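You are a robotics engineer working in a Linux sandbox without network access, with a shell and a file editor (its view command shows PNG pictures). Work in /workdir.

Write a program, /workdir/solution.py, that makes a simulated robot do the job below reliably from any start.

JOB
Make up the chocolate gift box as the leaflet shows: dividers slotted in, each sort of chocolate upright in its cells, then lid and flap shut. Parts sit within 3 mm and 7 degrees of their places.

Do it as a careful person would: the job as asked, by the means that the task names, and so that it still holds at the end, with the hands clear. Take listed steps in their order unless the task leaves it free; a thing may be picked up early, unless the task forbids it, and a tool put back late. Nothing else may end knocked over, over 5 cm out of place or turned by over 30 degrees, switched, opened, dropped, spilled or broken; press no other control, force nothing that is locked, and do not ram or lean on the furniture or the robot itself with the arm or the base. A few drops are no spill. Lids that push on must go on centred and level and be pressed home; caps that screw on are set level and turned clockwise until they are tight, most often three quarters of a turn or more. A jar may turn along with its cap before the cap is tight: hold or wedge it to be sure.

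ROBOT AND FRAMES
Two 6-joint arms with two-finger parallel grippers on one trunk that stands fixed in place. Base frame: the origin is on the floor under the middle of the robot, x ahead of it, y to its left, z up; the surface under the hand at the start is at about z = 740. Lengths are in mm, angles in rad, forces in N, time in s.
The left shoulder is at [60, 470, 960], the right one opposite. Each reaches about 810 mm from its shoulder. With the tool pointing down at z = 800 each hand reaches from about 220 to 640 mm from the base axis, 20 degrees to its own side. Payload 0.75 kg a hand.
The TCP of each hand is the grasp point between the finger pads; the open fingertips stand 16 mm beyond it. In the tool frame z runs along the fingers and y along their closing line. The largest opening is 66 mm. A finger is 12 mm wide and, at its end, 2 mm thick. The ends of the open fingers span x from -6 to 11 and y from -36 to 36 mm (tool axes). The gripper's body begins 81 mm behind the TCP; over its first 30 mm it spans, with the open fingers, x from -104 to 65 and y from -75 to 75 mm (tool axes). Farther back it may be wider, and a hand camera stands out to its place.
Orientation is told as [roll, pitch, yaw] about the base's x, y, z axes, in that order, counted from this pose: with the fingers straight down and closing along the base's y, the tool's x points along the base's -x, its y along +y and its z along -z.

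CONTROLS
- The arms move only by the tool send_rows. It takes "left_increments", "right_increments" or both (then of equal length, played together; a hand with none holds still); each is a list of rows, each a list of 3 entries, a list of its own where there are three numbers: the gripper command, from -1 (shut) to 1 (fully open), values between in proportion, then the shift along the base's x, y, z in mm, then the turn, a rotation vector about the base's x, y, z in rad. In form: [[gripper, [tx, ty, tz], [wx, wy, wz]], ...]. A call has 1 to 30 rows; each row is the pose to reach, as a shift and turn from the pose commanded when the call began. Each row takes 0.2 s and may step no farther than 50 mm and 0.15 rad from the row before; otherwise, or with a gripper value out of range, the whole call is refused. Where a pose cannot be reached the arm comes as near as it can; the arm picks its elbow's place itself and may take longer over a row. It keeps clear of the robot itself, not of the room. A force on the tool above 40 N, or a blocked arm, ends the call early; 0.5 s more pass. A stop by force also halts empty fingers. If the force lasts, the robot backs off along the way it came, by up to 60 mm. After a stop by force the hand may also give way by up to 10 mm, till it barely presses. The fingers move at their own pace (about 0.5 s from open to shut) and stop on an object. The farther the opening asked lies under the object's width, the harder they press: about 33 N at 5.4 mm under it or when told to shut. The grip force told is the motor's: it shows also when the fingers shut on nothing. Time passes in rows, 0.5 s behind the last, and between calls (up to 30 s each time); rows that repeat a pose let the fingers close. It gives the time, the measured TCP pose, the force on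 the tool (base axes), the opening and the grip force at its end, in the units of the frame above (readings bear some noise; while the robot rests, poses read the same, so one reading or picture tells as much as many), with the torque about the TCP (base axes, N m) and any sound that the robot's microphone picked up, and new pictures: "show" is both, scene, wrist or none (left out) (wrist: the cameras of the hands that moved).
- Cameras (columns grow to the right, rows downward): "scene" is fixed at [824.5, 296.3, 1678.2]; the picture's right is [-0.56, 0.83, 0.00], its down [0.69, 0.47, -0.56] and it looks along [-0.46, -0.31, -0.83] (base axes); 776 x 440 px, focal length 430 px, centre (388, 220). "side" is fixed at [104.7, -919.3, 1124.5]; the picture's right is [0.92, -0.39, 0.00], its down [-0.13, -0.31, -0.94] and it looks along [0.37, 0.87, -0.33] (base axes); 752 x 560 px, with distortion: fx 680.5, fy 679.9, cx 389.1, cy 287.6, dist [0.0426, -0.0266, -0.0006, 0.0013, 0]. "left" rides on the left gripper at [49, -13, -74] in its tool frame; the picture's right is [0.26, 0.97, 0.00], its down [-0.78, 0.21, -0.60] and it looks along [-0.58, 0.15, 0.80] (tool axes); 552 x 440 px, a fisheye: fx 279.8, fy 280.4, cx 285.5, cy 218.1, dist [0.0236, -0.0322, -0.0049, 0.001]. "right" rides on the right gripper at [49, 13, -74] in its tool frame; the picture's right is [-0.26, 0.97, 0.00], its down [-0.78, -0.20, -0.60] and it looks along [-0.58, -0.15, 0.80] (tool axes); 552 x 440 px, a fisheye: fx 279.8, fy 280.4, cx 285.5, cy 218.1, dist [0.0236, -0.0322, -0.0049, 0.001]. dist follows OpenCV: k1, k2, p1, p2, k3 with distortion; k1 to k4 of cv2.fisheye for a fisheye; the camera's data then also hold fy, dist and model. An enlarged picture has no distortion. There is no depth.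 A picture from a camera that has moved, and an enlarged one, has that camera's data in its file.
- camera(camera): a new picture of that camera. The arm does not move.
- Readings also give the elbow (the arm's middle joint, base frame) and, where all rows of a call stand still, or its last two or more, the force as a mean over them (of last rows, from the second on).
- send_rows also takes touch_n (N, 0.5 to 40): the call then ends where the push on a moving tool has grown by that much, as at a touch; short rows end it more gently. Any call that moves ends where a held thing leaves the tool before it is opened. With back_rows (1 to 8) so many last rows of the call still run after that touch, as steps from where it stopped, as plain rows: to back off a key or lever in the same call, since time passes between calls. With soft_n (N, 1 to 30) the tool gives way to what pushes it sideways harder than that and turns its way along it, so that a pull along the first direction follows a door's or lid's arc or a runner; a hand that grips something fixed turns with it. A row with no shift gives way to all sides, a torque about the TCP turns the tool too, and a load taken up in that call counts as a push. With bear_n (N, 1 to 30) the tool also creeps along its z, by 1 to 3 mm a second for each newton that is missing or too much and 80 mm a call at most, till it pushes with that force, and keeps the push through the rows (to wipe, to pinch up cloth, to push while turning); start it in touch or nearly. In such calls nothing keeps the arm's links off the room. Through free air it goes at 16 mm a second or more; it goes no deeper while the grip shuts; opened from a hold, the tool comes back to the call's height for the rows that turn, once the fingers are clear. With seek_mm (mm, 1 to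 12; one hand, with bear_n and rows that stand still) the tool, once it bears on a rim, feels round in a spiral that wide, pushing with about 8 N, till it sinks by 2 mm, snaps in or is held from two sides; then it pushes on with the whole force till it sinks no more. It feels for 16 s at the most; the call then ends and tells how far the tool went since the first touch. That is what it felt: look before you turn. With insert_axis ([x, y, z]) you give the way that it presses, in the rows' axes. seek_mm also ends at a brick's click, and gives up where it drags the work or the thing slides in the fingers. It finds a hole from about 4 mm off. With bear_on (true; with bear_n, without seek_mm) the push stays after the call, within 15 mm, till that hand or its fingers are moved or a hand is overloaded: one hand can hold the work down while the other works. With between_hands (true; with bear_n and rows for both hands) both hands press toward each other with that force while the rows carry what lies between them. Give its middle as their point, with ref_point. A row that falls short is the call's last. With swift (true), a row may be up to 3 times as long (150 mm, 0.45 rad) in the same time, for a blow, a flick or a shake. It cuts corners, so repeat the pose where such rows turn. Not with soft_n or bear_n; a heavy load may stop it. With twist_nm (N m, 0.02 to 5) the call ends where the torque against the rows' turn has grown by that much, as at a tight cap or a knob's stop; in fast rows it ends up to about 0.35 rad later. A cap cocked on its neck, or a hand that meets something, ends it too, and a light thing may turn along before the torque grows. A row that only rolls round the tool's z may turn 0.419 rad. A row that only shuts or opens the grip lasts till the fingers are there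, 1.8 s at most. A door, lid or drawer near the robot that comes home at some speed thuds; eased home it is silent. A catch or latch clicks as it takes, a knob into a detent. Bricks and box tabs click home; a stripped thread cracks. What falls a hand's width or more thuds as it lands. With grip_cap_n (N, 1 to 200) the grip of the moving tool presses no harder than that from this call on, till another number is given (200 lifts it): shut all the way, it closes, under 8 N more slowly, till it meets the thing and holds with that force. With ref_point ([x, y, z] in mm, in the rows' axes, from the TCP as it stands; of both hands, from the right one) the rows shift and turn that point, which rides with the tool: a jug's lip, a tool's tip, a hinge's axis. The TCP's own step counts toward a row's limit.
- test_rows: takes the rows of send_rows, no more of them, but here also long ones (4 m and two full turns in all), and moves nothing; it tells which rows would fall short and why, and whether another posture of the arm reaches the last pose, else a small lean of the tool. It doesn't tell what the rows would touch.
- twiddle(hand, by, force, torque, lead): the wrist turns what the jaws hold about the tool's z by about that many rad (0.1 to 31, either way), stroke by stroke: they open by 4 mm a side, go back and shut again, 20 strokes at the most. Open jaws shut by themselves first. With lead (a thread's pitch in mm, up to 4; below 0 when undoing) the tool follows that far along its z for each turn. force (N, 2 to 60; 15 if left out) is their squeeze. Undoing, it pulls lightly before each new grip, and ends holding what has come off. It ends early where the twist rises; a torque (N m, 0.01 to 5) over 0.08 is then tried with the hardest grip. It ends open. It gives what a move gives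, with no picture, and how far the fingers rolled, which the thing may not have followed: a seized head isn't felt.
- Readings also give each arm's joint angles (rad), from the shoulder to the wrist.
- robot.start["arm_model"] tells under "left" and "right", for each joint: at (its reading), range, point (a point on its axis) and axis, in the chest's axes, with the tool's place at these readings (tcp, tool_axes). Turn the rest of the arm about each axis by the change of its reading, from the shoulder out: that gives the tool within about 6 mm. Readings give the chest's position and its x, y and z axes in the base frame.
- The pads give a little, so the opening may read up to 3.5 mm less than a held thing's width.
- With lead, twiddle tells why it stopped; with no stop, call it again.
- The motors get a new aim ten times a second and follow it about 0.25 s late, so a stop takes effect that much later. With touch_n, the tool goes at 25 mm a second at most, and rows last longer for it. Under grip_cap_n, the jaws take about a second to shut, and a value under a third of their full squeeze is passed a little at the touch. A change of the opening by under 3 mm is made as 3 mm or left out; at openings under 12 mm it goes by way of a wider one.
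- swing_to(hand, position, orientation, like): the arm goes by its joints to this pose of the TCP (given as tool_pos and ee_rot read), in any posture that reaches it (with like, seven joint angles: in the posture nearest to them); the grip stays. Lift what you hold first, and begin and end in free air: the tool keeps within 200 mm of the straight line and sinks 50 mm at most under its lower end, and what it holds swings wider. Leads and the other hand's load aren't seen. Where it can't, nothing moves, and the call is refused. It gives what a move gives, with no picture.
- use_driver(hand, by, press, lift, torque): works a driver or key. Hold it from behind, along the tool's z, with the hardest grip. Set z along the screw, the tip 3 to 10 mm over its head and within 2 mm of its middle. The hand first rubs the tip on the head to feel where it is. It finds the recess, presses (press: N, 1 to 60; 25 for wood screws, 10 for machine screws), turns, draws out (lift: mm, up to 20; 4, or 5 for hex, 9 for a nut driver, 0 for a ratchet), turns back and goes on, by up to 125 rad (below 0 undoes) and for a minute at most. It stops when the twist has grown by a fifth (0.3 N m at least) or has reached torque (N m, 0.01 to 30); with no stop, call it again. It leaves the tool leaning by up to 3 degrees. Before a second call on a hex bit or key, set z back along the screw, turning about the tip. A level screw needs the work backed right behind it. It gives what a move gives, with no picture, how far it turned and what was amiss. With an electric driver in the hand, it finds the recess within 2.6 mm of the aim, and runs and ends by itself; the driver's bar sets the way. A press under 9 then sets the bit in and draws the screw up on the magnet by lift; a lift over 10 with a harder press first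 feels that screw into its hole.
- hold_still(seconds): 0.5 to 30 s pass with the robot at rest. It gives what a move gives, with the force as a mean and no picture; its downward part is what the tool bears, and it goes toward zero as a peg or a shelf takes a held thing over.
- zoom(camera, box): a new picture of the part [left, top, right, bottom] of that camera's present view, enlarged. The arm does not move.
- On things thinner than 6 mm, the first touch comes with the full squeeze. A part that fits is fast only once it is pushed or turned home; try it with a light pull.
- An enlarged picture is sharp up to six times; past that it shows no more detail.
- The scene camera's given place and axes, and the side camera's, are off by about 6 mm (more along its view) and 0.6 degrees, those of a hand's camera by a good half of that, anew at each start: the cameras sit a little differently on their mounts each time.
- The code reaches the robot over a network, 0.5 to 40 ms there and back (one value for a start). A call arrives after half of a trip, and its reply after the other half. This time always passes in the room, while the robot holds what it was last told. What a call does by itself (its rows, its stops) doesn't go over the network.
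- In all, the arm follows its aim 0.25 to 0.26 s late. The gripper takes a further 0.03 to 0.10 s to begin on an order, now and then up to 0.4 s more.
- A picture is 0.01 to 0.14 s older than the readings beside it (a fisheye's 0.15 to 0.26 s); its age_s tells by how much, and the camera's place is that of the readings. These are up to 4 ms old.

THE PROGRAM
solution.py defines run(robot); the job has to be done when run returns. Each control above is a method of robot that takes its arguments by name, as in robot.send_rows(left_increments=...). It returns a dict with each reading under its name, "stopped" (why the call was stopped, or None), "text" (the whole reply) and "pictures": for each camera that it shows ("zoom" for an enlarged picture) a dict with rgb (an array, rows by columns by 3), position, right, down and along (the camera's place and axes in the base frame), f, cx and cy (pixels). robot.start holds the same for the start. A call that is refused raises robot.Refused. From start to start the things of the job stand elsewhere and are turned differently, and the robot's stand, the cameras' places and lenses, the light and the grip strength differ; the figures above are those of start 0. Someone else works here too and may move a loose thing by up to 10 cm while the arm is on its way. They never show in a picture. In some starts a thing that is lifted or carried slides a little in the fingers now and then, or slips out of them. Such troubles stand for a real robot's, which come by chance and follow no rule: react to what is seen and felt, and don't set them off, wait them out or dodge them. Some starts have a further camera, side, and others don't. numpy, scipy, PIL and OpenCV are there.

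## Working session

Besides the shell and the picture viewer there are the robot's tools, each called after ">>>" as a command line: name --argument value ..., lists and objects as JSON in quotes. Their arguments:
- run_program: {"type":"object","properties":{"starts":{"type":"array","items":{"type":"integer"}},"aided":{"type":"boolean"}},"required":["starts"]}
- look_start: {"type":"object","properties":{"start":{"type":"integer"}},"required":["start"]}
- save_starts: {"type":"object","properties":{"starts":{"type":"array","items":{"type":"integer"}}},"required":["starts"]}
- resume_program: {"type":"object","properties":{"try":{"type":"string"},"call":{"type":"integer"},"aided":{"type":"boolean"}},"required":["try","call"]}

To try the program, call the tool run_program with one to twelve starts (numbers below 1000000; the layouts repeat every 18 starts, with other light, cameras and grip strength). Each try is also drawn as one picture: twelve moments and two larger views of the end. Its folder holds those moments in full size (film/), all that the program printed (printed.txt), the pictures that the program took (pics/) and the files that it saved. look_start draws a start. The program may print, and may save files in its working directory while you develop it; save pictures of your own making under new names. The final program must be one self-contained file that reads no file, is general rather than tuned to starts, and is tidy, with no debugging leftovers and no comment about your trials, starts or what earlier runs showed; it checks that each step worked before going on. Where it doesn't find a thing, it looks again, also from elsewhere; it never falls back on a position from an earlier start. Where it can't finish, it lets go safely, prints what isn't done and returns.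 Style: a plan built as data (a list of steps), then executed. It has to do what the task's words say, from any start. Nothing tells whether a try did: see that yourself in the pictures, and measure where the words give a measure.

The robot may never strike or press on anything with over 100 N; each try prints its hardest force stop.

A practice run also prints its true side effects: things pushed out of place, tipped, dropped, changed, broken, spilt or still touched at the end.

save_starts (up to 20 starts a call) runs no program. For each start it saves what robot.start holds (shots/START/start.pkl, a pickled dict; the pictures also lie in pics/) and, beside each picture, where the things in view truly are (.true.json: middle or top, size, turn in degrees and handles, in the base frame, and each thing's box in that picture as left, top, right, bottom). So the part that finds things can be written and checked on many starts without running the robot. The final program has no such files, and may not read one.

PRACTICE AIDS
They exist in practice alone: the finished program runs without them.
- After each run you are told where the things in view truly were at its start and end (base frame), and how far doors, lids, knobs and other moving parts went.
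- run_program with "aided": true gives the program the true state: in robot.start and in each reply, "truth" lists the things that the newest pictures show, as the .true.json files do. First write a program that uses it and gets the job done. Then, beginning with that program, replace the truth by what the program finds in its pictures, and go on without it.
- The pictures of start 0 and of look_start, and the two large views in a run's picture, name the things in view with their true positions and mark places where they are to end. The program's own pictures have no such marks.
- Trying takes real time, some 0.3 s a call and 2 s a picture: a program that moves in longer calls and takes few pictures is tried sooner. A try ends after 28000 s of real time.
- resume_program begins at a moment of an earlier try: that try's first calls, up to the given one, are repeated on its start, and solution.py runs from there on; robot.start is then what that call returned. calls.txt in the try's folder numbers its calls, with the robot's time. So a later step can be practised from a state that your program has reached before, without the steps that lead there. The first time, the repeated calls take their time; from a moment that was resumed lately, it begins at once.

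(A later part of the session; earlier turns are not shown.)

```bash
cd /workdir && cat src/h_worker.py src/i_survey.py
```

```text
# ------------------------------------------------------------------ moving and looking

LOOKING_TURNS = np.array([tool_turn(yaw, pitch) for yaw in np.radians(np.arange(0, 360, 15))
                          for pitch in np.arange(-1.0, 1.01, 0.1)])


class Worker:
    """Both hands, and what they know of the table."""

    def __init__(self, robot):
        self.left, self.right = self.hands = Hand(robot, "left"), Hand(robot, "right")
        self.bench = Bench()

    def other(self, hand):
        return self.right if hand is self.left else self.left

    def obstacles(self, hand, without=()):
        other = self.other(hand)
        wide = other.width / 2 + 32
        blocks = [] if "hand" in without else [*BODY_BLOCKS, np.array([[-23, -wide, -80], [21, wide, TIP]])]
        return self.bench.obstacles(without) + [(other.pose, block, False) for block in blocks]

    def rate(self, hand, poses, balls, without=(), least=2.0, ample=12.0):
        """The cost of tool poses: low with room for the joints and the gripper, endless without."""
        cost = np.full(len(poses), np.inf)
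        q = hand.joints_for(poses)
        slack = np.minimum(q - JOINT_LOW, JOINT_HIGH - q)
        able = np.flatnonzero(slack.min(1) > 0)
        if len(able):
            gap = clearance(self.obstacles(hand, without), poses[able], balls)
            tight = np.maximum(1 - slack[able] / [0.2, 0.15, 0.4, 0.2, 0.2, 0.2], 0) ** 2
            cramped = np.maximum((ample - gap) / (ample - least), 0) ** 2
            cost[able] = np.where(gap >= least, 2 * tight.sum(1) + 3 * cramped + 0.1 * abs(q[able, 5]), np.inf)
        return cost

    def raised(self, hand, pose, height):
        """Joints for a pose lifted to a height, and drawn in as far as the arm's reach asks."""
        pose = shifted(pose, UP * max(height - pose[2, 3], 0))
        wrist = pose[:3, 3] - HAND * pose[:3, 2] - hand.shoulder
        excess = max(norm(wrist[:2]) - np.sqrt(575 ** 2 - wrist[2] ** 2), 0)
        return np.clip(hand.joints_for(shifted(pose, -excess * unit(wrist * [1, 1, 0]))), JOINT_LOW, JOINT_HIGH)

    def routes(self, hand, goal):
        """Ways to a goal as joint paths: plain ones first, the shortest ahead, then ones by chance places."""
        def path_through(stops):
            path = [hand.joints]
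            for stop in stops + [hand.joints_for(goal)]:
                a, count = path[-1], int(np.ceil(abs((stop - path[-1]) * [23, 23, 19, 10.5, 10.5, 8.4]).max() - 0.01))
                path += [a + (stop - a) * k / count for k in range(1, count + 1)]

        start, front = hand.pose, frame(tool_turn(-0.7 * hand.side), [270, 230 * hand.side, 0])
        plain = [path_through([])]
        for height in (815, 850, 900, 960, 1010):
            first, middle, last = (self.raised(hand, pose, max(height, 850 * (pose is front))) for pose in (start, front, goal))
            middle[5] = (first[5] + last[5]) / 2
            plain += [path_through([first, last]), path_through([first, middle, last])]
        yield from sorted(plain, key=len)
        chance = np.random.default_rng(0)
        for _ in range(120):
            ends = [shifted(pose, chance.normal([0, 0, 35], [40, 40, 15])) for pose in (start, goal)]
            heights = 0, chance.uniform(820, 1000)
            yield path_through([self.raised(hand, ends[k], heights[level]) for k, level in ((0, 0), (0, 1), (1, 1), (1, 0))])

    def travel(self, hand, goal, without=(), margin=14.0):
        """Takes the first way that keeps clear of everything known, or else the clearest."""
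        obstacles, balls = self.obstacles(hand, without), hand.balls()
        if hand.adrift and clearance(obstacles, hand.pose[None], balls)[0] > 10:
            hand.anchor()
        best, least = None, np.inf
        for tried, path in enumerate(self.routes(hand, goal)):
            if least < 2 or least < 6 and tried > 10:
                break
            fine = np.vstack([path[:1]] + [a + (b - a) * [[1 / 3], [2 / 3], [1]] for a, b in zip(path, path[1:])])
            poses = hand.pose_at(fine)
            gaps = clearance(obstacles, poses, balls)
            run = np.r_[0, np.cumsum(norm(np.diff(poses[:, :3, 3], axis=0), axis=1))]
            short = (np.minimum(margin, np.minimum(gaps[0] + run / 8, gaps[-1] + (run[-1] - run) / 8)) - gaps).max()
            if short < least:
                best, least = path, short
        if least > margin - 4:
            raise Trouble(f"the {hand.name} hand has no clear way")
        if len(best) > 1:
            hand.follow(best[1:])

    def backed_off(self, hand, pose, distance):
        """A pose drawn back along the fingers, or straight up where the arm can't do that."""
        back = pose @ flat(0, 0, -distance)
        return back if hand.slack(back) > -0.02 else hand.pose_at(self.raised(hand, pose, pose[2, 3] + distance))

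    def let_go(self, hand, opening, lift):
        hand.grip(opening, rows=5)
        hand.take(None)
        hand.move(shifted(hand.pose, 14 * UP), shifted(hand.pose, lift * UP), step=8)

    def park(self, hand):
        goal = frame(tool_turn(0.1 * hand.side), [300, 480 * hand.side, 940])
        if norm((hand.pose - goal)[:3, 3]) > 60:
            self.travel(hand, goal)

    def viewpoint(self, hand, point, distance, slant=0.0, azimuth=None, roll=0.0):
        """A tool pose that sees a point past the fingers, as near to the wanted direction as can be."""
        if azimuth is None:
            azimuth = np.arctan2(*(point - hand.shoulder)[1::-1])
        wanted = about(2, azimuth) @ about(1, -slant) @ -UP
        turns = np.tile(LOOKING_TURNS, (3, 1, 1))
        ranges = np.repeat([distance, distance * 1.2, distance * 1.5], len(LOOKING_TURNS))
        sights = turns @ CLEAR_VIEW
        poses = frame(turns, point - sights * ranges[:, None] - turns @ hand.lens[:3, 3])
        cost = (6 * np.arccos(np.clip(sights @ wanted, -1, 1)) + 3 * (ranges / distance - 1)
                + 0.8 * abs(wrap(hand.joints_for(poses)[:, 5] - roll)))
        cost[hand.slack(poses) <= 0] = np.inf
        few = np.argsort(cost)[:150]
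        cost = cost[few] + self.rate(hand, poses[few], hand.balls(), least=12, ample=30)
        if not np.isfinite(cost.min()):
            raise Trouble(f"the {hand.name} hand finds no place to look from")
        return poses[few[cost.argmin()]]

    def look(self, hand, points):
        view = hand.look(points)
        other = self.other(hand)
        for shape in other.shapes():
            middle = shape.mean(0)
            view.hide(carry(inv(view.pose) @ other.pose, shape + 4 * np.sign(shape - middle)))
        return view

    def look_down(self, hand, point, radius, distance, **direction):
        self.travel(hand, self.viewpoint(hand, np.array(point, float), distance, **direction))
        return self.look(hand, point + block_corners(np.array([[-radius, -radius, 0], [radius, radius, 0]])))

    # -------------------------------------------------------------- seeing the box

    def look_at_box(self, hand):
        reach = np.array([[-HALF_X - 14, -HALF_Y - 14, 0], [HALF_X + 14, HALF_Y + 14, RIM + 25]])
        return self.look(hand, carry(self.bench.box, block_corners(reach)))

    def fit_box(self, view, guess, off):
        """The box's pose as this picture shows it, and the share of its edges that agree."""
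        start = inv(view.pose) @ guess
        parts = self.bench.parts()
        view = view.without([carry(guess @ each.pose, chocolate_hull(each.sort, 1.5)) for each in self.bench.packed.values()]
                            + [carry(hand.pose @ hand.hold, chocolate_hull(hand.held.sort, 2))
                               for hand in self.hands if isinstance(hand.held, Chocolate)])
        rigid = len(parts) - 2 * (self.bench.lid > 0)

        def place(x):
            box = start @ nudge(x)
            return [box @ pose for _, pose in parts]

        def find(poses, reach):
            return all_edges(view, [(model, pose) for (model, _), pose in zip(parts, poses)], reach, rigid)

        x, _, found = fit(place, find, [off] * 3 + [off / 200] * 3, narrowing(off * view.focal / start[2, 3].clip(80)))
        dbg('      box', [(e.agreeing(p), e.expected) for e, p in zip(found, place(x))], x * [1, 1, 1, 57, 57, 57]) if BOXLOG else 0
        walls = share_agreeing(found[:1], place(x)) if self.bench.lid else 1
        return guess @ nudge(x), min(walls + 0.15, share_agreeing(found, place(x)))

    def search_box(self, view, around, within):
        fits = [self.fit_box(view, guess, 14) for guess in box_guesses(view, around, within)]
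        return next((pose for pose, share in fits if share > 0.6), None)

    def see_box(self, view, off=6.0, guess=None):
        """The box's pose as the arm that took this picture has to aim for it."""
        guess = self.bench.box if guess is None else guess
        box, share = self.fit_box(view, guess, off)
        if share < 0.6:
            box, share = self.fit_box(view, guess, 3 * off)
        if share < 0.6:
            raise Trouble("the box isn't where it was")
        self.bench.box = levelled(box)
        return box

    def find_box(self):
        for hand, point in ((self.left, (420, 80)), (self.right, (400, 0)), (self.left, (330, 200)),
                            (self.right, (350, -150)), (self.left, (520, 150))):
            self.park(self.other(hand))
            view = self.look_down(hand, (*point, TABLE), 280, 320, slant=0.25)
            box = self.search_box(view, point, 200)
            if box is not None:
                self.bench.box = levelled(box)
                return
        raise Trouble("the box is nowhere to be seen")

    # -------------------------------------------------------------- calibration

    def measure_fingers(self):
        for hand in self.hands:
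            hand.anchor()
        for hand in self.hands:
            for x in (380, 450, 320):
                self.travel(hand, frame(tool_turn(0, -0.1), [x, 380 * hand.side, 980]))
                try:
                    hand.find_lens()
                    break
                except Trouble as trouble:
                    print(trouble)
            else:
                raise Trouble(f"the {hand.name} camera's place can't be measured")

    def calibrate(self):
        """Finds each joint's offset from views of the box in several postures."""
        sightings = []
        for hand in self.hands:
            self.park(self.other(hand))
            for slant, roll, distance in ((0.3, 0, 300), (0.1, 1.5, 240), (0.8, 0, 280), (0.2, -1.5, 240)):
                self.travel(hand, self.viewpoint(hand, self.bench.box[:3, 3], distance, slant, roll=roll))
                view = self.look(hand, self.bench.box[:3, 3] + block_corners(np.outer([-1, 1], [150, 150, 0])))
                if roll == 0 and slant < 0.5:
                    hand.find_tint(view)
                box, share = self.fit_box(view, self.bench.box, 14)
                box = box if share > 0.6 else self.search_box(view, self.bench.box[:3, 3], 110)
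                if box is not None:
                    sightings.append((hand, hand.joints, inv(hand.pose) @ box))
                    misses = self.fit_joints(sightings)
        if min(sum(seen is hand for seen, _, _ in sightings) for hand in self.hands) < 2 or misses.max() > 6:
            raise Trouble("the views of the box don't agree")

    def fit_joints(self, sightings):
        def misses(x):
            box = inv(flat(x[0], x[1], TABLE, x[2]))
            bias = dict(zip(self.hands, x[3:].reshape(2, 6)))
            return np.array([six_of(box @ forward(hand.shoulder, joints + bias[hand]) @ seen) / ([1.5] * 3 + [0.008] * 3)
                             for hand, joints, seen in sightings])

        start = np.r_[self.bench.box[:2, 3], yaw_of(self.bench.box), self.left.bias, self.right.bias]
        x = least_squares(lambda x: np.r_[misses(x).ravel(), x[3:] / 0.025], start, x_scale="jac").x
        self.bench.box = flat(x[0], x[1], TABLE, x[2])
        self.left.bias, self.right.bias = x[3:].reshape(2, 6)
        return abs(misses(x))


# ------------------------------------------------------------------ surveying the table

# Where to look: hand, point of the table, and slant from straight down.
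SURVEY = [("right", 330, -130, 0.25), ("right", 560, -130, 0.6), ("right", 560, -370, 0.55), ("right", 330, -370, 0.3),
          ("left", 440, 370, 0.6), ("left", 580, 330, 0.7), ("left", 540, 130, 0.6), ("left", 320, 160, 0.3)]
RAIL = solid([[[-60, -7, 0], [60, 7, 5.5]]], [PLAIN], [])


def patches(views, test, height, cell=2.0):
    """The connected patches of a level plane, as arrays of points, where the best view of them passes a test."""
    x, y = np.meshgrid(np.arange(205, 800, cell), np.arange(-640, 680, cell))
    points = np.stack([x, y, np.full_like(x, height)], -1)
    marked, nearest = np.zeros(x.shape, bool), np.full(x.shape, 560.0)
    for view in views:
        seen = carry(inv(view.pose), points.reshape(-1, 3)).reshape(points.shape)
        pixels, far = view.pixel(seen), norm(seen, axis=-1) ** 1.5 / np.sqrt(view.pose[2, 3] - height)
        better = view.clear(pixels) & (seen[..., 2] > 50) & (far < nearest)
        marked[better], nearest[better] = sample(test(view).astype(np.float32), pixels)[better] > 0.5, far[better]
    marked = ndimage.binary_opening(marked)
    labels, count = ndimage.label(ndimage.binary_dilation(marked, iterations=2))
    return [points[marked & (labels == label)] for label in range(1, count + 1)]


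def rectangle(points, side, cell=2.0):
    """The pose and half sizes of the rectangle whose sides run along so much of a patch, or None."""
    def profiles(yaw):
        local = (points - points.mean(0)) @ about(2, yaw)
        return [np.histogram(local[:, axis], bins)[0] * cell / 2 for axis in (0, 1)]

    bins = np.arange(-400, 401, 2 * cell)
    yaw = max(np.radians(np.arange(0.5, 90, 1.0)),
              key=lambda yaw: sum(((profile[2:] - profile[:-2]) ** 2).sum() for profile in profiles(yaw)))
    filled = [np.flatnonzero(profile > side) for profile in profiles(yaw)]
    if min(map(len, filled)) == 0:
        return None
    low, high = np.transpose([bins[[where[0], where[-1] + 1]] for where in filled])
    return flat(*points.mean(0), yaw) @ flat(*(low + high) / 2, 0), (high - low) / 2


def find_boards(views):
    def is_wood(view):
        return (view.yellow > np.maximum(0.16, view.ruddy + 0.04)) & (abs(view.ruddy - 0.25) < 0.15) & (view.light > 0.45)

    wood = [patch for patch in patches(views, is_wood, BOARD_TOP) if len(patch) > 120]
    halves = [[patch for patch in wood if side * (patch[:, 1].mean() - 100) > 0 and patch[:, 0].min() < 700]
              for side in (-1, 1)]
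    boards = [rectangle(np.vstack(half), 90) for half in halves if half]
    return [board for board in boards if board is not None]


def fit_divider(view, divider, off):
    """A standing divider's pose as this picture shows it, and the share of its edges that agree."""
    start = inv(view.pose) @ divider.pose
    x, _, found = fit(lambda x: [start @ nudge(x)],
                      lambda poses, reach: [solid_edges(view, DIVIDERS[divider.kind], poses[0], reach, [(RAIL, poses[0])])],
                      [off, off, off, 0.02, 0.03, off / 120], narrowing(off * view.focal / start[2, 3].clip(80)))
    return divider.pose @ nudge(x), share_agreeing(found, [start @ nudge(x)])


def find_dividers(bench, view):
    """Standing dividers whose gold faces this picture shows."""
    dividers = []
    for patch in patches([view], lambda view: (view.yellow > 0.95) & (view.ruddy < 0.36), BOARD_TOP + 12):
        middle, sizes, angle = cv2.minAreaRect(patch[:, :2].astype(np.float32))
        kind = min(DIVIDER_HALF, key=lambda kind: abs(2 * DIVIDER_HALF[kind] - max(sizes)))
        guess = flat(*middle, bench.supports(patch.mean(0))[0], np.radians(angle + 90 * (sizes[1] > sizes[0])))
        ends = carry(guess, [[side * (max(sizes) / 2 + 8), 0, 16] for side in (-1, 1)])
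        if abs(2 * DIVIDER_HALF[kind] - max(sizes)) < 18 and len(patch) > 100 and view.clear(view.spot(ends)).all():
            pose, share = fit_divider(view, Divider(kind, guess), 6)
            if share > 0.45:
                dividers.append(Divider(kind, pose))
    return dividers


def find_chocolates(bench, views):
    """Loose chocolates, the surest first."""
    sightings = []
    for view in views:
        evidence = colour_evidence(view)
        for mark in chocolate_marks(view, evidence):
            places = [np.r_[view.ground(view.spot(mark), top + 14)[:2], top] for top in bench.supports(mark, 6)]
            score, each = match_chocolate(view, evidence, rest_guesses(places), 12)[0]
            sight = each.middle - view.pose[:3, 3]
            whole = view.clear(view.spot(carry(each.pose, chocolate_hull(each.sort)))).mean()
            around = sample(view.light, view.spot(lathed((25, 0)) + places[0]))
            if score > 0.25 and whole > 0.6 and np.median(around) > 0.45 and unit(sight)[2] < -0.5:
                sightings.append((min(score, 0.6) * whole * sight[2] ** 2 / norm(sight) ** 3, view, each))
    found = []
    for _, view, each in sorted(sightings, key=lambda sighting: -sighting[0]):
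        if all(norm((each.middle - other.middle)[:2]) > (20 if view is seen_in else 26) for seen_in, other in found):
            found.append((view, each))
    return [each for _, each in found]


def survey(work, stops=SURVEY, offset=(0, 0)):
    """Looks over the table, and notes the boards, the dividers and the chocolates that are still loose."""
    bench, views, dividers = work.bench, [], []
    for name, x, y, slant in stops:
        hand = getattr(work, name)
        work.park(work.other(hand))
        view = work.look_down(hand, (x + offset[0], y + offset[1], TABLE), 180, 330, slant=slant, azimuth=0)
        view.hide(carry(inv(view.pose) @ bench.box, block_corners(np.array([[-93, -73, 0], [93, 73, RIM]]))))
        views.append(view)
    bench.boards = bench.boards or find_boards(views)
    for view in views:
        dividers += [new for new in find_dividers(bench, view)
                     if all(norm(new.pose[:2, 3] - old.pose[:2, 3]) > 22 for old in dividers)]
    bench.dividers = dividers
    bench.chocolates = find_chocolates(bench, views)[:len(CELLS) - len(bench.packed)]
```

```bash
cd /workdir && cat src/j_box.py src/k_div.py
```

```text
# ------------------------------------------------------------------ drawing the box near

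def grip_pose(tips, yaw, lean=0.0):
    """The tool pose with its fingertips at a point."""
    return frame(tool_turn(yaw, lean), tips) @ flat(0, 0, -TIP)


BOX_BALLS = np.vstack([balls_along([loop(HALF_X - 5, HALF_Y - 5, 5)] + [[[-80, y, 5], [80, y, 5]] for y in (-32, 0, 32)], 5, 18),
                       balls_along([carry(lid_pose(LID_OPEN), loop(HALF_X, HALF_Y + 15, 0) - np.array([0, 15, 0]))], 5, 35)])
WALL_GRIPS = [grip_pose(tips, yaw + flip, lean)
              for tips, yaw in (([-83.7, 3, 20], np.pi / 2), ([83.7, 3, 20], np.pi / 2), ([12, -63.5, 20], 0))
              for flip in (0, np.pi) for lean in (0, -0.3, 0.3)]


def place_costs(work, places):
    """How badly each place suits the box: both arms have to reach it, with the lid on the far side."""
    def beyond(hand, points, reach):
        return np.maximum(norm(carry(places, points)[..., :2] - hand.shoulder[:2], axis=-1).max(1) - reach, 0)

    corners = carry(places, loop(HALF_X, HALF_Y, 0))[..., 0].min(1)
    front = carry(places, [[0, -HALF_Y, 0]])[:, 0, 0]
    gap = clearance(work.bench.obstacles(["box"]), places, BOX_BALLS, table=0, foot=0)
    cost = ((beyond(work.right, [place for _, place in CELLS], 560) / 35) ** 2
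            + (beyond(work.left, [pose[:3, 3] for _, pose in SLOTS], 550) / 20) ** 2
            + (wrap(np.arctan2(places[:, 1, 0], places[:, 0, 0]) + 1.1) / 0.5) ** 2
            + (np.maximum(275 - front, 0) / 15) ** 2 + 4 * (np.maximum(35 - gap, 0) / 25) ** 2)
    return np.where((gap > 9) & (corners > 222), cost, np.inf)


def box_path(work, hand, grip, goal):
    """Poses of the box on a clear way to the goal, for one grip; or None."""
    start = work.bench.box
    obstacles = work.obstacles(hand, ["box"])
    balls = np.vstack([BOX_BALLS, np.c_[carry(grip, BODY[:, :3]), BODY[:, 3]]])
    foot = carry(start, loop(HALF_X, HALF_Y, 0))[:, 0].max() + 25
    least = wrap(yaw_of(goal) - yaw_of(start))
    for swing, lift, lag in product((least, least - 2 * np.pi * np.sign(least)), (22, 38, 52), (1, 2, 0.5)):
        steps = np.linspace(0, 1, int(max(abs(swing) / 0.06, norm(goal[:2, 3] - start[:2, 3]) / 9, 1)) + 2)
        places = start[:3, 3] + np.outer(steps ** max(1 / lag, 1), goal[:3, 3] - start[:3, 3]) + lift * UP
        path = frame(about(2, yaw_of(start) + swing * steps ** max(lag, 1)), places)
        if hand.slack(path @ grip).min() > 0 and abs(np.diff(hand.joints_for(path @ grip), axis=0)).max() < 0.6:
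            gaps = clearance(obstacles, path[::2], balls, foot=foot)
            if (gaps > np.minimum(gaps[0] + 40 * steps[::2], 16) - 1).all():
                return path
    return None


def plan_carry(work):
    """The hand, grip and way that take the box to the best place within reach; None if it stands well."""
    start = work.bench.box
    places = np.array([flat(x, y, TABLE, yaw) for x in range(320, 441, 12) for y in range(-40, 161, 12)
                       for yaw in np.radians([*range(-100, -25, 10), *range(0, 240, 40)])])
    costs = place_costs(work, places)
    present = place_costs(work, start[None])[0]
    if present < costs.min() + 1.5:
        return None
    grips = [(work.rate(hand, (start @ grip)[None], hand.balls(26), ["walls", "hand"], least=5)[0]
              + 3 * abs(grip[1, 3] < -40) + 10 * (1 + grip[2, 2]), hand, grip) for hand in work.hands for grip in WALL_GRIPS]
    options = []
    for cost, hand, grip in grips:
        if np.isfinite(cost):
            total = cost + np.where((hand.slack(places @ grip) > 0.04) & (costs < present - 1), 3 * costs, np.inf)
            options += [(total[k], hand, grip, places[k]) for k in np.argsort(total)[:12] if np.isfinite(total[k])]
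    for _, hand, grip, goal in sorted(options, key=lambda option: option[0])[:80]:
        path = box_path(work, hand, grip, goal)
        if path is not None:
            return hand, grip, path
    if present > 12:
        raise Trouble("the box can't be brought within reach of both arms")
    return None


def carry_box(work, hand, grip, path):
    bench = work.bench
    work.park(work.other(hand))
    hand.grip(26)
    work.travel(hand, shifted(bench.box @ grip, 42 * UP))
    planned = bench.box
    box = work.see_box(work.look_at_box(hand))
    if norm(six_of(inv(planned) @ box) / [1, 1, 2, 1, 1, 0.01]) > 20:
        return
    hand.settle(shifted(box @ grip, 24 * UP), across=1.5, along=3, angle=0.03)
    hand.settle(box @ grip, across=1.5, along=1.5, angle=0.03, tries=3)
    hand.grip(0, cap=14, rows=7)
    hand.take("box", inv(grip))
    if not 4 < hand.width < 10:
        work.let_go(hand, 26, 42)
        raise Trouble("the fingers missed the box's wall")
    rise = (box[2, 3] - TABLE) * UP
    hand.move(*shifted(path @ grip, rise), step=16, learn=False)
    bench.box = levelled(path[-1])
    hand.settle(shifted(bench.box @ grip, rise), across=2, along=1.5, angle=0.03, tries=3)
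    work.let_go(hand, 22, 42)
    work.see_box(work.look_at_box(hand))


def draw_box_near(work):
    for _ in range(5):
        for hand in work.hands:
            work.park(hand)
        plan = plan_carry(work)
        if plan is None:
            return
        carry_box(work, *plan)
    raise Trouble("the box doesn't come to stand where both arms reach it")


# ------------------------------------------------------------------ dividers

DIVIDER_GRIP = 12.5         # the fingertips' height over a divider's lower edge


def divider_balls(kind):
    half = DIVIDER_HALF[kind] - 3
    return balls_along([[[-half, 0, z], [half, 0, z]] for z in (3, 19)], 3, 14)


def choose_divider_grip(work, hand, slot):
    """The divider and the grip on it that suit both the place where it stands and its slot."""
    kind, place = SLOTS[slot]
    grips = np.array([grip_pose([0, 0, DIVIDER_GRIP + 4 * abs(lean)], yaw, lean)
                      for yaw in (0, np.pi) for lean in (0, -0.15, 0.15, -0.3, 0.3, -0.45, 0.45)])
    balls = hand.balls(10)
    leaning = 6 * np.arccos(-grips[:, 2, 2])
    setting = np.min([work.rate(hand, work.bench.box @ place @ flat(0, 0, 0, flip) @ grips, balls, ["hand"], ample=8)
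                      for flip in (0, np.pi)], 0)
    options = [(cost + norm(each.pose[:2, 3] - hand.shoulder[:2]) / 200, each, grip)
               for each in work.bench.dividers if each.kind == kind
               for cost, grip in zip(leaning + setting + work.rate(hand, each.pose @ grips, balls, [each], ample=8), grips)]
    cost, divider, grip = min(options, key=lambda option: option[0], default=(np.inf, None, None))
    if not np.isfinite(cost):
        raise Trouble(f"no {kind} divider is within reach")
    return divider, grip


def pick_divider(work, hand, slot):
    divider, grip = choose_divider_grip(work, hand, slot)
    hand.opening = 18
    aside = unit((hand.shoulder - divider.pose[:3, 3]) @ divider.pose[:3, 1] * divider.pose[:3, 1])
    work.travel(hand, shifted(divider.pose @ grip, 62 * UP + 68 * aside))
    half = DIVIDER_HALF[divider.kind] + 15
    view = work.look(hand, carry(divider.pose, block_corners(np.array([[-half, -25, 0], [half, 25, 25]]))))
    pose, share = fit_divider(view, divider, 9)
    if share < 0.5:
        raise Trouble(f"the {divider.kind} divider isn't where it was")
    hand.move(shifted(pose @ grip, 30 * UP))
    hand.settle(shifted(pose @ grip, 16 * UP), across=1.5, along=3, tries=3)
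    hand.settle(pose @ grip, angle=0.02)
    hand.grip(0, cap=20, rows=6)
    work.bench.dividers.remove(divider)
    hand.take(divider, inv(grip), divider_balls(divider.kind))
    if hand.width > 6:
        work.let_go(hand, 18, 36)
        raise Trouble("the fingers closed on something thicker than a divider")
    hand.move(shifted(hand.pose, 14 * UP), step=7, learn=False)
    hand.move(shifted(hand.pose, 30 * UP))


def see_held_divider(work, hand, box=None):
    """Looks with both cameras, corrects the divider's pose in the hand, and returns the box's pose.

    The box, if given, is what the last such look returned: from close by the hand sees little of it.
    """
    views = [work.look_at_box(each) for each in (work.other(hand), hand)]
    off = 6 if box is None else 2
    boxes = [work.see_box(views[0]), work.see_box(views[1]) if box is None else box]
    models, poses = zip((DIVIDERS[hand.held.kind], None), *work.bench.parts())
    rigid = len(models) - 2

    def place(x):
        seen = [box @ nudge(six) for box, six in zip(boxes, x.reshape(3, 6))]
        held = inv(seen[1]) @ hand.pose @ hand.hold @ nudge(x[12:])
        first, second = [[inv(view.pose) @ box @ pose for pose in (held, *poses[1:])] for view, box in zip(views, seen)]
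        return first[:rigid] + second[:rigid] + [first, second]

    def find(placed, reach):
        return [edges for view, scene in zip(views, placed[-2:])
                for edges in all_edges(view, list(zip(models, scene)), reach, rigid)]

    spread = np.r_[[1, 1, 1, 0.005, 0.005, 0.005], off * np.array([0.7, 0.7, 0.5, 0.002, 0.002, 0.003]),
                   off * np.array([1, 0.15, 1, 0.002, 0.01, 0.003])]
    x, _, found = fit(place, find, spread, narrowing(5 * off))
    dbg("   shares", [(e.agreeing(p), e.expected) for e, p in zip(found[::rigid], place(x)[::rigid])])
    if hand.width < 0.6 or found[0].agreeing(place(x)[0]) < 0.4 * found[0].expected:
        raise Trouble("the divider isn't in the hand as it should be")
    hand.hold = hand.hold @ nudge(x[12:])
    return boxes[1] @ nudge(x[6:12])


def divider_miss(kind, place, pose):
    """How far a divider is from a place: lengthwise, sideways at its worse end, and its higher end's height."""
    ends = carry(inv(place) @ pose, [[side * DIVIDER_HALF[kind], 0, 0] for side in (-1, 1)])
    return np.array([abs(ends[:, 0].mean()), abs(ends[:, 1]).max(), ends[:, 2].max()])


def watch_box(work, hand):
    """Puts a hand's camera where it sees into the box from a front corner."""
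    box = work.bench.box
    hand.grip(OPEN)
    work.travel(hand, work.viewpoint(hand, box[:3, 3] + 25 * UP, 250, slant=0.95, azimuth=yaw_of(box) + 2.25))


def insert_divider(work, hand, slot):
    """Lowers a divider past the rim and then into its slots, swaying so that the chamfers catch it."""
    kind, place = SLOTS[slot]
    places = np.array([place, place @ flat(0, 0, 0, np.pi)])
    place = places[work.rate(hand, work.bench.box @ places @ inv(hand.hold), hand.balls()[:-len(hand.held_balls)],
                             least=-2, ample=8).argmin()]

    def goal(lift, lengthwise=0.0, sideways=0.0, twist=0.0):
        return box @ place @ flat(lengthwise, sideways, lift, twist / DIVIDER_HALF[kind]) @ inv(hand.hold)

    def sway_down(lifts, lengthwise, sideways):
        beats = 2 * np.pi * np.arange(len(lifts))[:, None] / [4, 4, 7]
        sways = np.sin(beats) * [lengthwise, sideways, 0.7 * sideways]
        hand.move(*(goal(lift, *sway) for lift, sway in zip(lifts, sways)), goal(lifts[-1]), learn=False)

    box = work.bench.box
    work.travel(hand, goal(52))
    box, tries = see_held_divider(work, hand), 0
    for _ in range(12):
        lengthwise, sideways, height = divider_miss(kind, box @ place, hand.pose @ hand.hold)
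        dbg("   miss", np.array([lengthwise, sideways, height]), six_of(hand.hold @ frame(tool_turn(0)))*[1,1,1,57,57,57], hand.width)
        if height < 19.5:
            break
        if height > 42 or (height > 29 and (lengthwise > 2.5 or height < 32)):
            hand.settle(goal(35), angle=0.012)
        elif height > 29:
            sway_down(np.r_[np.linspace(33, 28, 8), 26], 1.0, 0)
        elif height < 23.5 or sideways > 2.5:
            hand.settle(goal(26), across=1.5, angle=0.015, tries=2)
        else:
            sway_down(np.r_[np.linspace(24.5, 18, 14), 16, 14], 0, min(1.2 + 0.5 * tries, 2.5))
            tries += 1
        box = see_held_divider(work, hand, box)
    else:
        raise Trouble("the divider doesn't go into its slots")
    sway_down(np.linspace(13, -2, 12), 0, 0.5)
    dbg("   down", divider_miss(kind, box @ place, hand.pose @ hand.hold))
    work.let_go(hand, 12, 45)


def seat_divider(work, slot):
    hand = work.left
    watch_box(work, work.right)
    if hand.held is None:
        pick_divider(work, hand, slot)
    insert_divider(work, hand, slot)
    work.bench.seated.append(slot)
```

```bash
cd /workdir && cat src/l_pack.py
```

```text
# ------------------------------------------------------------------ packing chocolates
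# A chocolate is gripped across its axis. Its lean is the angle, about the closing line, from the
# fingers' line to its axis: zero when gripped from straight above its top. One that lies or stands
# on its head is gripped with the hand leaning one way and set down with it leaning the other way.

BEARING = 13.5              # where along the tool the pads bear on a chocolate
LEANS = np.radians(np.arange(-180, 180, 7.5))
SPINS = np.radians(np.arange(0, 360, 15))
SPUN = frame(about(2, SPINS))
DROPS = (2, 3.5, 5, 6.5, 8)  # how far over a cell's floor the fingers may let go, for want of room to open in it
STEP_COST = 7.0             # what one more grip is worth, against cramped poses


def chocolate_hold(lean, shallower=0.0):
    """The pose in the tool of a chocolate that is gripped with this lean."""
    rotation = about(1, np.pi - np.asarray(lean))
    height = np.interp(np.abs(lean), [0.4, 1.0, 2.0], [19.0, 17.0, 12.5])
    return frame(rotation, (BEARING + shallower) * UP - height[..., None] * rotation[..., 2])


def gripper_balls(opening):
    """The gripper, with a margin round its body."""
    return np.vstack([finger_balls(opening), BODY + [0, 0, 0, 3]])


def lean_of(hold):
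    return np.arctan2(hold[0, 2], -hold[2, 2])


def free_cell(bench, sort):
    return next((cell for cell, (wanted, _) in enumerate(CELLS) if wanted == sort and cell not in bench.packed), None)


def free_spots(work, hand, chocolate=None):
    """A few roomy places where this hand can set a chocolate down and grip it anew."""
    bench = work.bench
    supports = [(x, y, bench.supports([x, y, TABLE], 28)) for x, y in product(range(280, 521, 20), range(-420, 421, 20))]
    spots = np.array([[x, y, tops[0]] for x, y, tops in supports if tops in ([TABLE], [BOARD_TOP])])
    standing = [(pose, block, is_round) for pose, block, is_round in bench.obstacles([chocolate]) if block[1, 2] > 0]
    room = distances(standing, spots + 15 * UP, 90.0)
    room = np.minimum(room, 30 + distances(bench.obstacles([chocolate]), spots + 14 * UP, 90.0) + 60 * (spots[:, 2] > TABLE))
    cost = (((norm(spots[:, :2] - hand.shoulder[:2], axis=1) - 400) / 70) ** 2 + ((spots[:, 0] - 400) / 80) ** 2
            + 0.004 * (90 - room) ** 2)
    chosen = []
    for spot in spots[np.argsort(cost)]:
        if len(chosen) < 3 and all(norm(spot - other) > 55 for other in chosen):
            chosen.append(spot)
    return chosen


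def ways_down(work, hand, chocolate, hold, spots):
    """The cheapest way to set down a chocolate that is held so: (cost, its pose there, its cell or None)."""
    lean, cell = lean_of(hold), free_cell(work.bench, chocolate.sort)
    balls, without, ways = gripper_balls(30), [chocolate, "hand"], [(np.inf, None, None)]

    def consider(cost, poses, cell=None, **margins):
        cost = cost + work.rate(hand, poses @ inv(hold), balls, without, **margins)
        ways.append((cost.min(), poses[cost.argmin()], cell))

    if abs(lean) < 0.55 and cell is not None:
        seen_end_on = 2.5 * np.exp(-((lean - 0.48) / 0.2) ** 2)
        drops = np.repeat(DROPS, len(SPINS))
        poses = shifted(np.tile(work.bench.box @ flat(*CELLS[cell][1]) @ SPUN, (len(DROPS), 1, 1)), np.outer(drops, UP))
        consider(4 * lean ** 2 + seen_end_on + 0.3 * drops, poses, cell, least=0.6, ample=3)
    for spot in spots:
        for tilt, steps in ((0, 1), (np.pi / 2, 2)):
            for short in (0, 0.2, 0.35):
                pitch = abs(lean) - tilt - short
                if abs(pitch) < 0.95 and (short == 0 or pitch > 0.45):
                    rotation = about(1, -np.sign(lean) * (tilt + short)) @ turn_onto(
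                        about(1, lean - np.pi) @ hold[:3, 2], UP) @ about(1, lean - np.pi) @ hold[:3, :3]
                    lowest = (chocolate_hull(chocolate.sort, 0) @ rotation.T)[:, 2].min()
                    poses = flat(*spot) @ SPUN @ frame(rotation, -10 * rotation[:, 2] * [1, 1, 0] - lowest * UP)
                    cost = STEP_COST * steps + 15 * short ** 2 + 2 * pitch ** 2
                    if tilt:
                        cost = cost + next_grip_cost(work, hand, chocolate, spot, poses[:, :3, 2], balls)
                    consider(cost, poses, least=2, ample=10)
    return min(ways, key=lambda way: way[0])


def lying_turn(axis):
    """The rotation of a lying chocolate whose y axis is level."""
    return about(2, np.arctan2(axis[..., 1], axis[..., 0])) @ about(1, np.pi / 2)


def next_grip_cost(work, hand, chocolate, spot, axes, balls):
    """For each direction in which a chocolate could lie on a spot, the cost of the grip that rights it."""
    turns = lying_turn(axes)
    poses = frame(turns, spot + RADIUS * UP - 12 * turns[..., 2])
    return np.min([work.rate(hand, poses @ flat(0, 0, 0, spin) @ inv(chocolate_hold(lean)), balls, [chocolate, "hand"], ample=6)
                   for spin in (0, np.pi) for lean in (-0.85, 0.85)], 0)


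def plan_grip(work, chocolate, hands):
    """The cheapest grip on a chocolate, its way down counted in: (cost, hand, tool pose, hold, opening)."""
    pose = chocolate.pose
    if abs(chocolate.axis[2]) < 0.7:
        across = unit(np.cross(UP, chocolate.axis))
        pose = frame(np.stack([np.cross(across, chocolate.axis), across, chocolate.axis], 1), pose[:3, 3])
    best = (np.inf,) + (None,) * 4
    for hand in hands:
        spots, onward = free_spots(work, hand, chocolate), {}
        for opening, shallower, least, penalty in ((44, 0, 2.5, 0), (35, 0, 1, 3), (31, 1.5, 0, 8)):
            if best[0] < penalty + STEP_COST * round(np.arccos(np.clip(chocolate.axis[2], -1, 1)) / (np.pi / 2)) + 2:
                break
            holds = chocolate_hold(LEANS, shallower)
            tools = (pose @ SPUN)[None] @ inv(holds)[:, None]
            fair = (tools[..., 2, 2] < -0.52) & (abs(tools[..., 2, 1]) < 0.55)
            cost = np.full(fair.shape, np.inf)
            cost[fair] = (work.rate(hand, tools[fair], gripper_balls(opening), [chocolate, "hand"], least, least + 6)
                          + penalty + 8 * tools[fair][:, 2, 1] ** 2 + 3 * (1 + tools[fair][:, 2, 2])
                          + 0.3 * np.arccos(np.clip(((tools[fair][:, :3, :3] * hand.pose[:3, :3]).sum((1, 2)) - 1) / 2, -1, 1)))
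            for k in np.flatnonzero(cost.min(1) < best[0]):
                if k not in onward:
                    onward[k] = ways_down(work, hand, chocolate, holds[k], spots)[0]
                if cost[k].min() + onward[k] < best[0]:
                    best = cost[k].min() + onward[k], hand, tools[k, cost[k].argmin()], holds[k], opening
    return best


def see_chocolate(work, hand, chocolate):
    """Looks at a loose chocolate and corrects what is known of it; returns how much higher this arm sees it."""
    view = work.look(hand, chocolate.middle + block_corners(np.outer([-1, 1], [38, 38, 12])))
    view = view.without(work.bench.covers(work.bench.box, view.pose[:3, 3], chocolate.middle))
    tops = work.bench.supports(chocolate.middle, 12)
    found = identify(view, [np.r_[chocolate.middle[:2], top] for top in tops], 16)
    if found is None:
        raise Trouble(f"the {chocolate.sort} chocolate isn't where it was")
    lowest = carry(found.pose, chocolate_hull(found.sort, 0))[:, 2].min()
    rise = min((lowest - top for top in tops), key=abs) * UP
    chocolate.sort, chocolate.pose = found.sort, shifted(found.pose, -rise)
    return rise


def see_held_chocolate(hand, view):
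    """Corrects the chocolate's pose in the hand."""
    if hand.width < 18:
        raise Trouble("the chocolate is not in the hand")
    fits = []
    for swing in (0, 0.35, -0.35, 0.8, -0.8):
        hold = nudge([0, 0, BEARING, 0, swing, 0]) @ shifted(hand.hold, -BEARING * UP)
        fits.append(fit_chocolate(view, Chocolate(hand.held.sort, hand.pose @ hold), [3, 0.7, 2.5, 0.01, 0.07, 0.01],
                                  hand.pose[:3, :3]))
        if fits[-1][1] > 0.8:
            break
    found, share = max(fits, key=lambda each: each[1])
    if share < 0.45:
        raise Trouble("the chocolate isn't in the hand as it should be")
    dbg("   hold", (inv(hand.pose) @ found.pose)[:3, 3] - hand.hold[:3, 3], np.degrees([lean_of(hand.hold), lean_of(inv(hand.pose) @ found.pose)]), round(share, 2), len(fits))
    hand.hold = inv(hand.pose) @ found.pose


def pick_chocolate(work, chocolate):
    """Picks a chocolate up; returns the hand and how much higher it sees things there."""
    hands = work.hands if chocolate.middle[1] > -150 else [work.right]
    cost, hand, tool, hold, opening = plan_grip(work, chocolate, hands)
    for _ in range(4):
        if hand is None:
            raise Trouble(f"no hand can grip the {chocolate.sort} chocolate")
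        work.park(work.other(hand))
        hand.opening = 52
        work.travel(hand, work.backed_off(hand, tool, 42))
        rise, hover = see_chocolate(work, hand, chocolate), hand.pose
        cost, hand, tool, hold, opening = plan_grip(work, chocolate, [hand])
        dbg("   see", chocolate.sort, chocolate.middle, chocolate.axis, rise[2], round(cost, 1), hand and (hand.name, np.degrees(lean_of(hold)).round(), opening))
        if hand is not None and norm(turn_of(tool[:3, :3] @ hover[:3, :3].T)) < 0.3:
            break
    else:
        raise Trouble("the looks at a chocolate don't agree")
    tool = shifted(tool, rise)
    hand.opening = opening
    hand.settle(work.backed_off(hand, tool, 20), across=2.5, along=4, tries=2)
    hand.settle(tool, along=1)
    hand.grip(0, cap=5, rows=9)
    work.bench.chocolates.remove(chocolate)
    hand.take(chocolate, hold, np.array([[0, 0, 12.5, 16.0]]))
    hand.move(shifted(hand.pose, 28 * UP), step=8)
    see_held_chocolate(hand, work.look(hand, carry(hand.pose @ hold, chocolate_hull(chocolate.sort, 10))))
    return hand, rise


def set_on_spot(work, hand, pose, rise):
    chocolate, tool = hand.held, shifted(pose @ inv(hand.hold), rise)
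    work.travel(hand, shifted(tool, 22 * UP))
    hand.settle(shifted(tool, 0.5 * UP), across=3, along=1.2, angle=0.05, tries=3)
    hand.grip(hand.width + 14, rows=5)
    hand.take(None)
    posture = np.eye(3) if pose[2, 2] > 0.7 else lying_turn(pose[:3, 2])
    place = carry(pose, 10 * UP)
    chocolate.pose = resting(chocolate.sort, posture, np.r_[place[:2], work.bench.supports(place)[0]])
    work.bench.chocolates.insert(0, chocolate)
    hand.move(work.backed_off(hand, hand.pose, 30))


def release_in_cell(work, hand):
    """Opens the fingers a little and lifts them. If they wedge between the dividers, they try higher up."""
    for _ in range(3):
        width = hand.width
        hand.grip(width + 3.6, rows=6)
        if hand.width > width + 2.6:
            break
        hand.grip(width - 2, rows=6)
        hand.settle(shifted(hand.pose, 3 * UP), along=1)
    hand.take(None)
    hand.move(shifted(hand.pose, 12 * UP), step=6)
    hand.opening = 50
    hand.move(shifted(hand.pose, 34 * UP))


def set_in_cell(work, hand, pose):
    """Sets the held chocolate into a cell, unless it turns out to have moved in the fingers."""
    place, box, planned = inv(work.bench.box) @ pose, work.bench.box, hand.hold

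    def goal(lift):
        return box @ shifted(place, lift * UP) @ inv(hand.hold)

    work.travel(hand, goal(38))
    for _ in range(3):
        view = work.look_at_box(hand)
        box = work.see_box(view)
        see_held_chocolate(hand, view)
        if norm(six_of(inv(planned) @ hand.hold) * [1, 1, 1, 10, 10, 0]) > 2.5:
            return
        far = hand.error(goal(38))[0]
        hand.settle(goal(30), across=2, along=3, tries=3)
        if far < 14:
            break
    hand.move(goal(3), step=8)
    hand.settle(goal(0), across=0.7, along=1, tries=6)
    dbg("   cell", six_of(inv(box @ levelled(place, FLOOR)) @ hand.pose @ hand.hold) * [1, 1, 1, 57, 57, 57], hand.width, 'yaw', round(np.degrees(yaw_of(place))))
    release_in_cell(work, hand)


def see_in_cell(work, view, box, sort, cell):
    """How far a chocolate of this sort stands from the middle of a cell; None if it isn't seen upright there."""
    place = CELLS[cell][1]
    guess = Chocolate(sort, box @ flat(*place))
    view = view.without(work.bench.covers(box, view.pose[:3, 3], guess.middle))
    score, guess = match_chocolate(view, colour_evidence(view), [guess], 6)[0]
    found, share = fit_chocolate(view, guess, [3, 3, 0.1, 0.002, 0.002, 0.001], box[:3, :3], above=CUP_TOP + 1)
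    offset = carry(inv(box), found.pose[:3, 3])[:2] - place[:2]
    dbg("   placed", cell, sort, offset, round(share, 2), round(score, 2), truth_near(work.left, found.middle))
    return offset if share > 0.55 and abs(offset).max() < 7 else None


def check_cell(work, hand, sort, cell):
    view = work.look_at_box(hand)
    box = work.see_box(view.without([carry(work.bench.box @ flat(*CELLS[cell][1]), chocolate_hull(sort, 4))]))
    return see_in_cell(work, view, box, sort, cell)


def pinch_to_middle(work, cell, offset, hands):
    """Shuts the fingertips on a chocolate's shoulders, round the middle of its cell; returns the hand."""
    bench, options = work.bench, []
    for hand, spin in product(hands, SPINS):
        along, across = about(2, -spin)[:2, :2] @ offset
        opening = round(2 * (RADIUS + abs(across)) + 1.5)
        grips = np.array([grip_pose(CELLS[cell][1] + 20.3 * UP, spin, lean) for lean in (0, -0.15, 0.15, -0.3, 0.3)])
        cost = work.rate(hand, bench.box @ grips, gripper_balls(opening), [bench.packed[cell], "hand"], least=0, ample=2)
        options.append((cost.min() + 2 * along ** 2 + 0.3 * hands.index(hand), hand, grips[cost.argmin()], opening))
    cost, hand, grip, opening = min(options, key=lambda option: option[0])
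    if not np.isfinite(cost):
        raise Trouble("the fingers have no room to centre a chocolate")
    work.park(work.other(hand))
    hand.opening = opening
    work.travel(hand, shifted(bench.box @ grip, 34 * UP))
    goal = work.see_box(work.look_at_box(hand)) @ grip
    hand.settle(shifted(goal, 9 * UP), across=0.8, along=2)
    hand.settle(goal, across=0.7, along=0.8)
    hand.grip(2 * RADIUS - 1.5, cap=5, rows=7)
    release_in_cell(work, hand)
    return hand


def settle_cell(work, hand, sort, cell, offset):
    """Notes a chocolate as packed, and centres it where it stands too far out."""
    bench = work.bench
    for attempt in range(5):
        if offset is None:
            bench.packed.pop(cell, None)
            raise Trouble(f"the {sort} chocolate doesn't stand in its cell")
        bench.packed[cell] = Chocolate(sort, flat(*CELLS[cell][1] + np.r_[offset, 0]))
        if norm(offset) < 1.8 + 0.2 * attempt:
            return
        hand = pinch_to_middle(work, cell, offset, [hand, work.other(hand)])
        offset = check_cell(work, hand, sort, cell)
    raise Trouble(f"the {sort} chocolate can't be centred")


def pack_chocolate(work, count):
    """Handles chocolates, the easiest first, until so many are packed."""
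    bench = work.bench
    for _ in range(7):
        if len(bench.packed) >= count:
            return
        if not bench.chocolates:
            raise Trouble("no loose chocolate is in sight")
        chocolate = min(bench.chocolates, key=lambda each: -round(each.axis[2]) + norm(each.middle - bench.box[:3, 3]) / 1000)
        hand, rise = pick_chocolate(work, chocolate)
        for _ in range(4):
            cost, pose, cell = ways_down(work, hand, chocolate, hand.hold, free_spots(work, hand, chocolate))
            if pose is None:
                raise Trouble("there is no place to set the chocolate down")
            if cell is None:
                set_on_spot(work, hand, pose, rise)
            else:
                set_in_cell(work, hand, pose)
            if hand.held is None:
                break
        else:
            raise Trouble("the chocolate keeps sliding in the fingers")
        if cell is not None:
            settle_cell(work, hand, chocolate.sort, cell, check_cell(work, hand, chocolate.sort, cell))
    raise Trouble("a chocolate doesn't come to stand in its cell")
```

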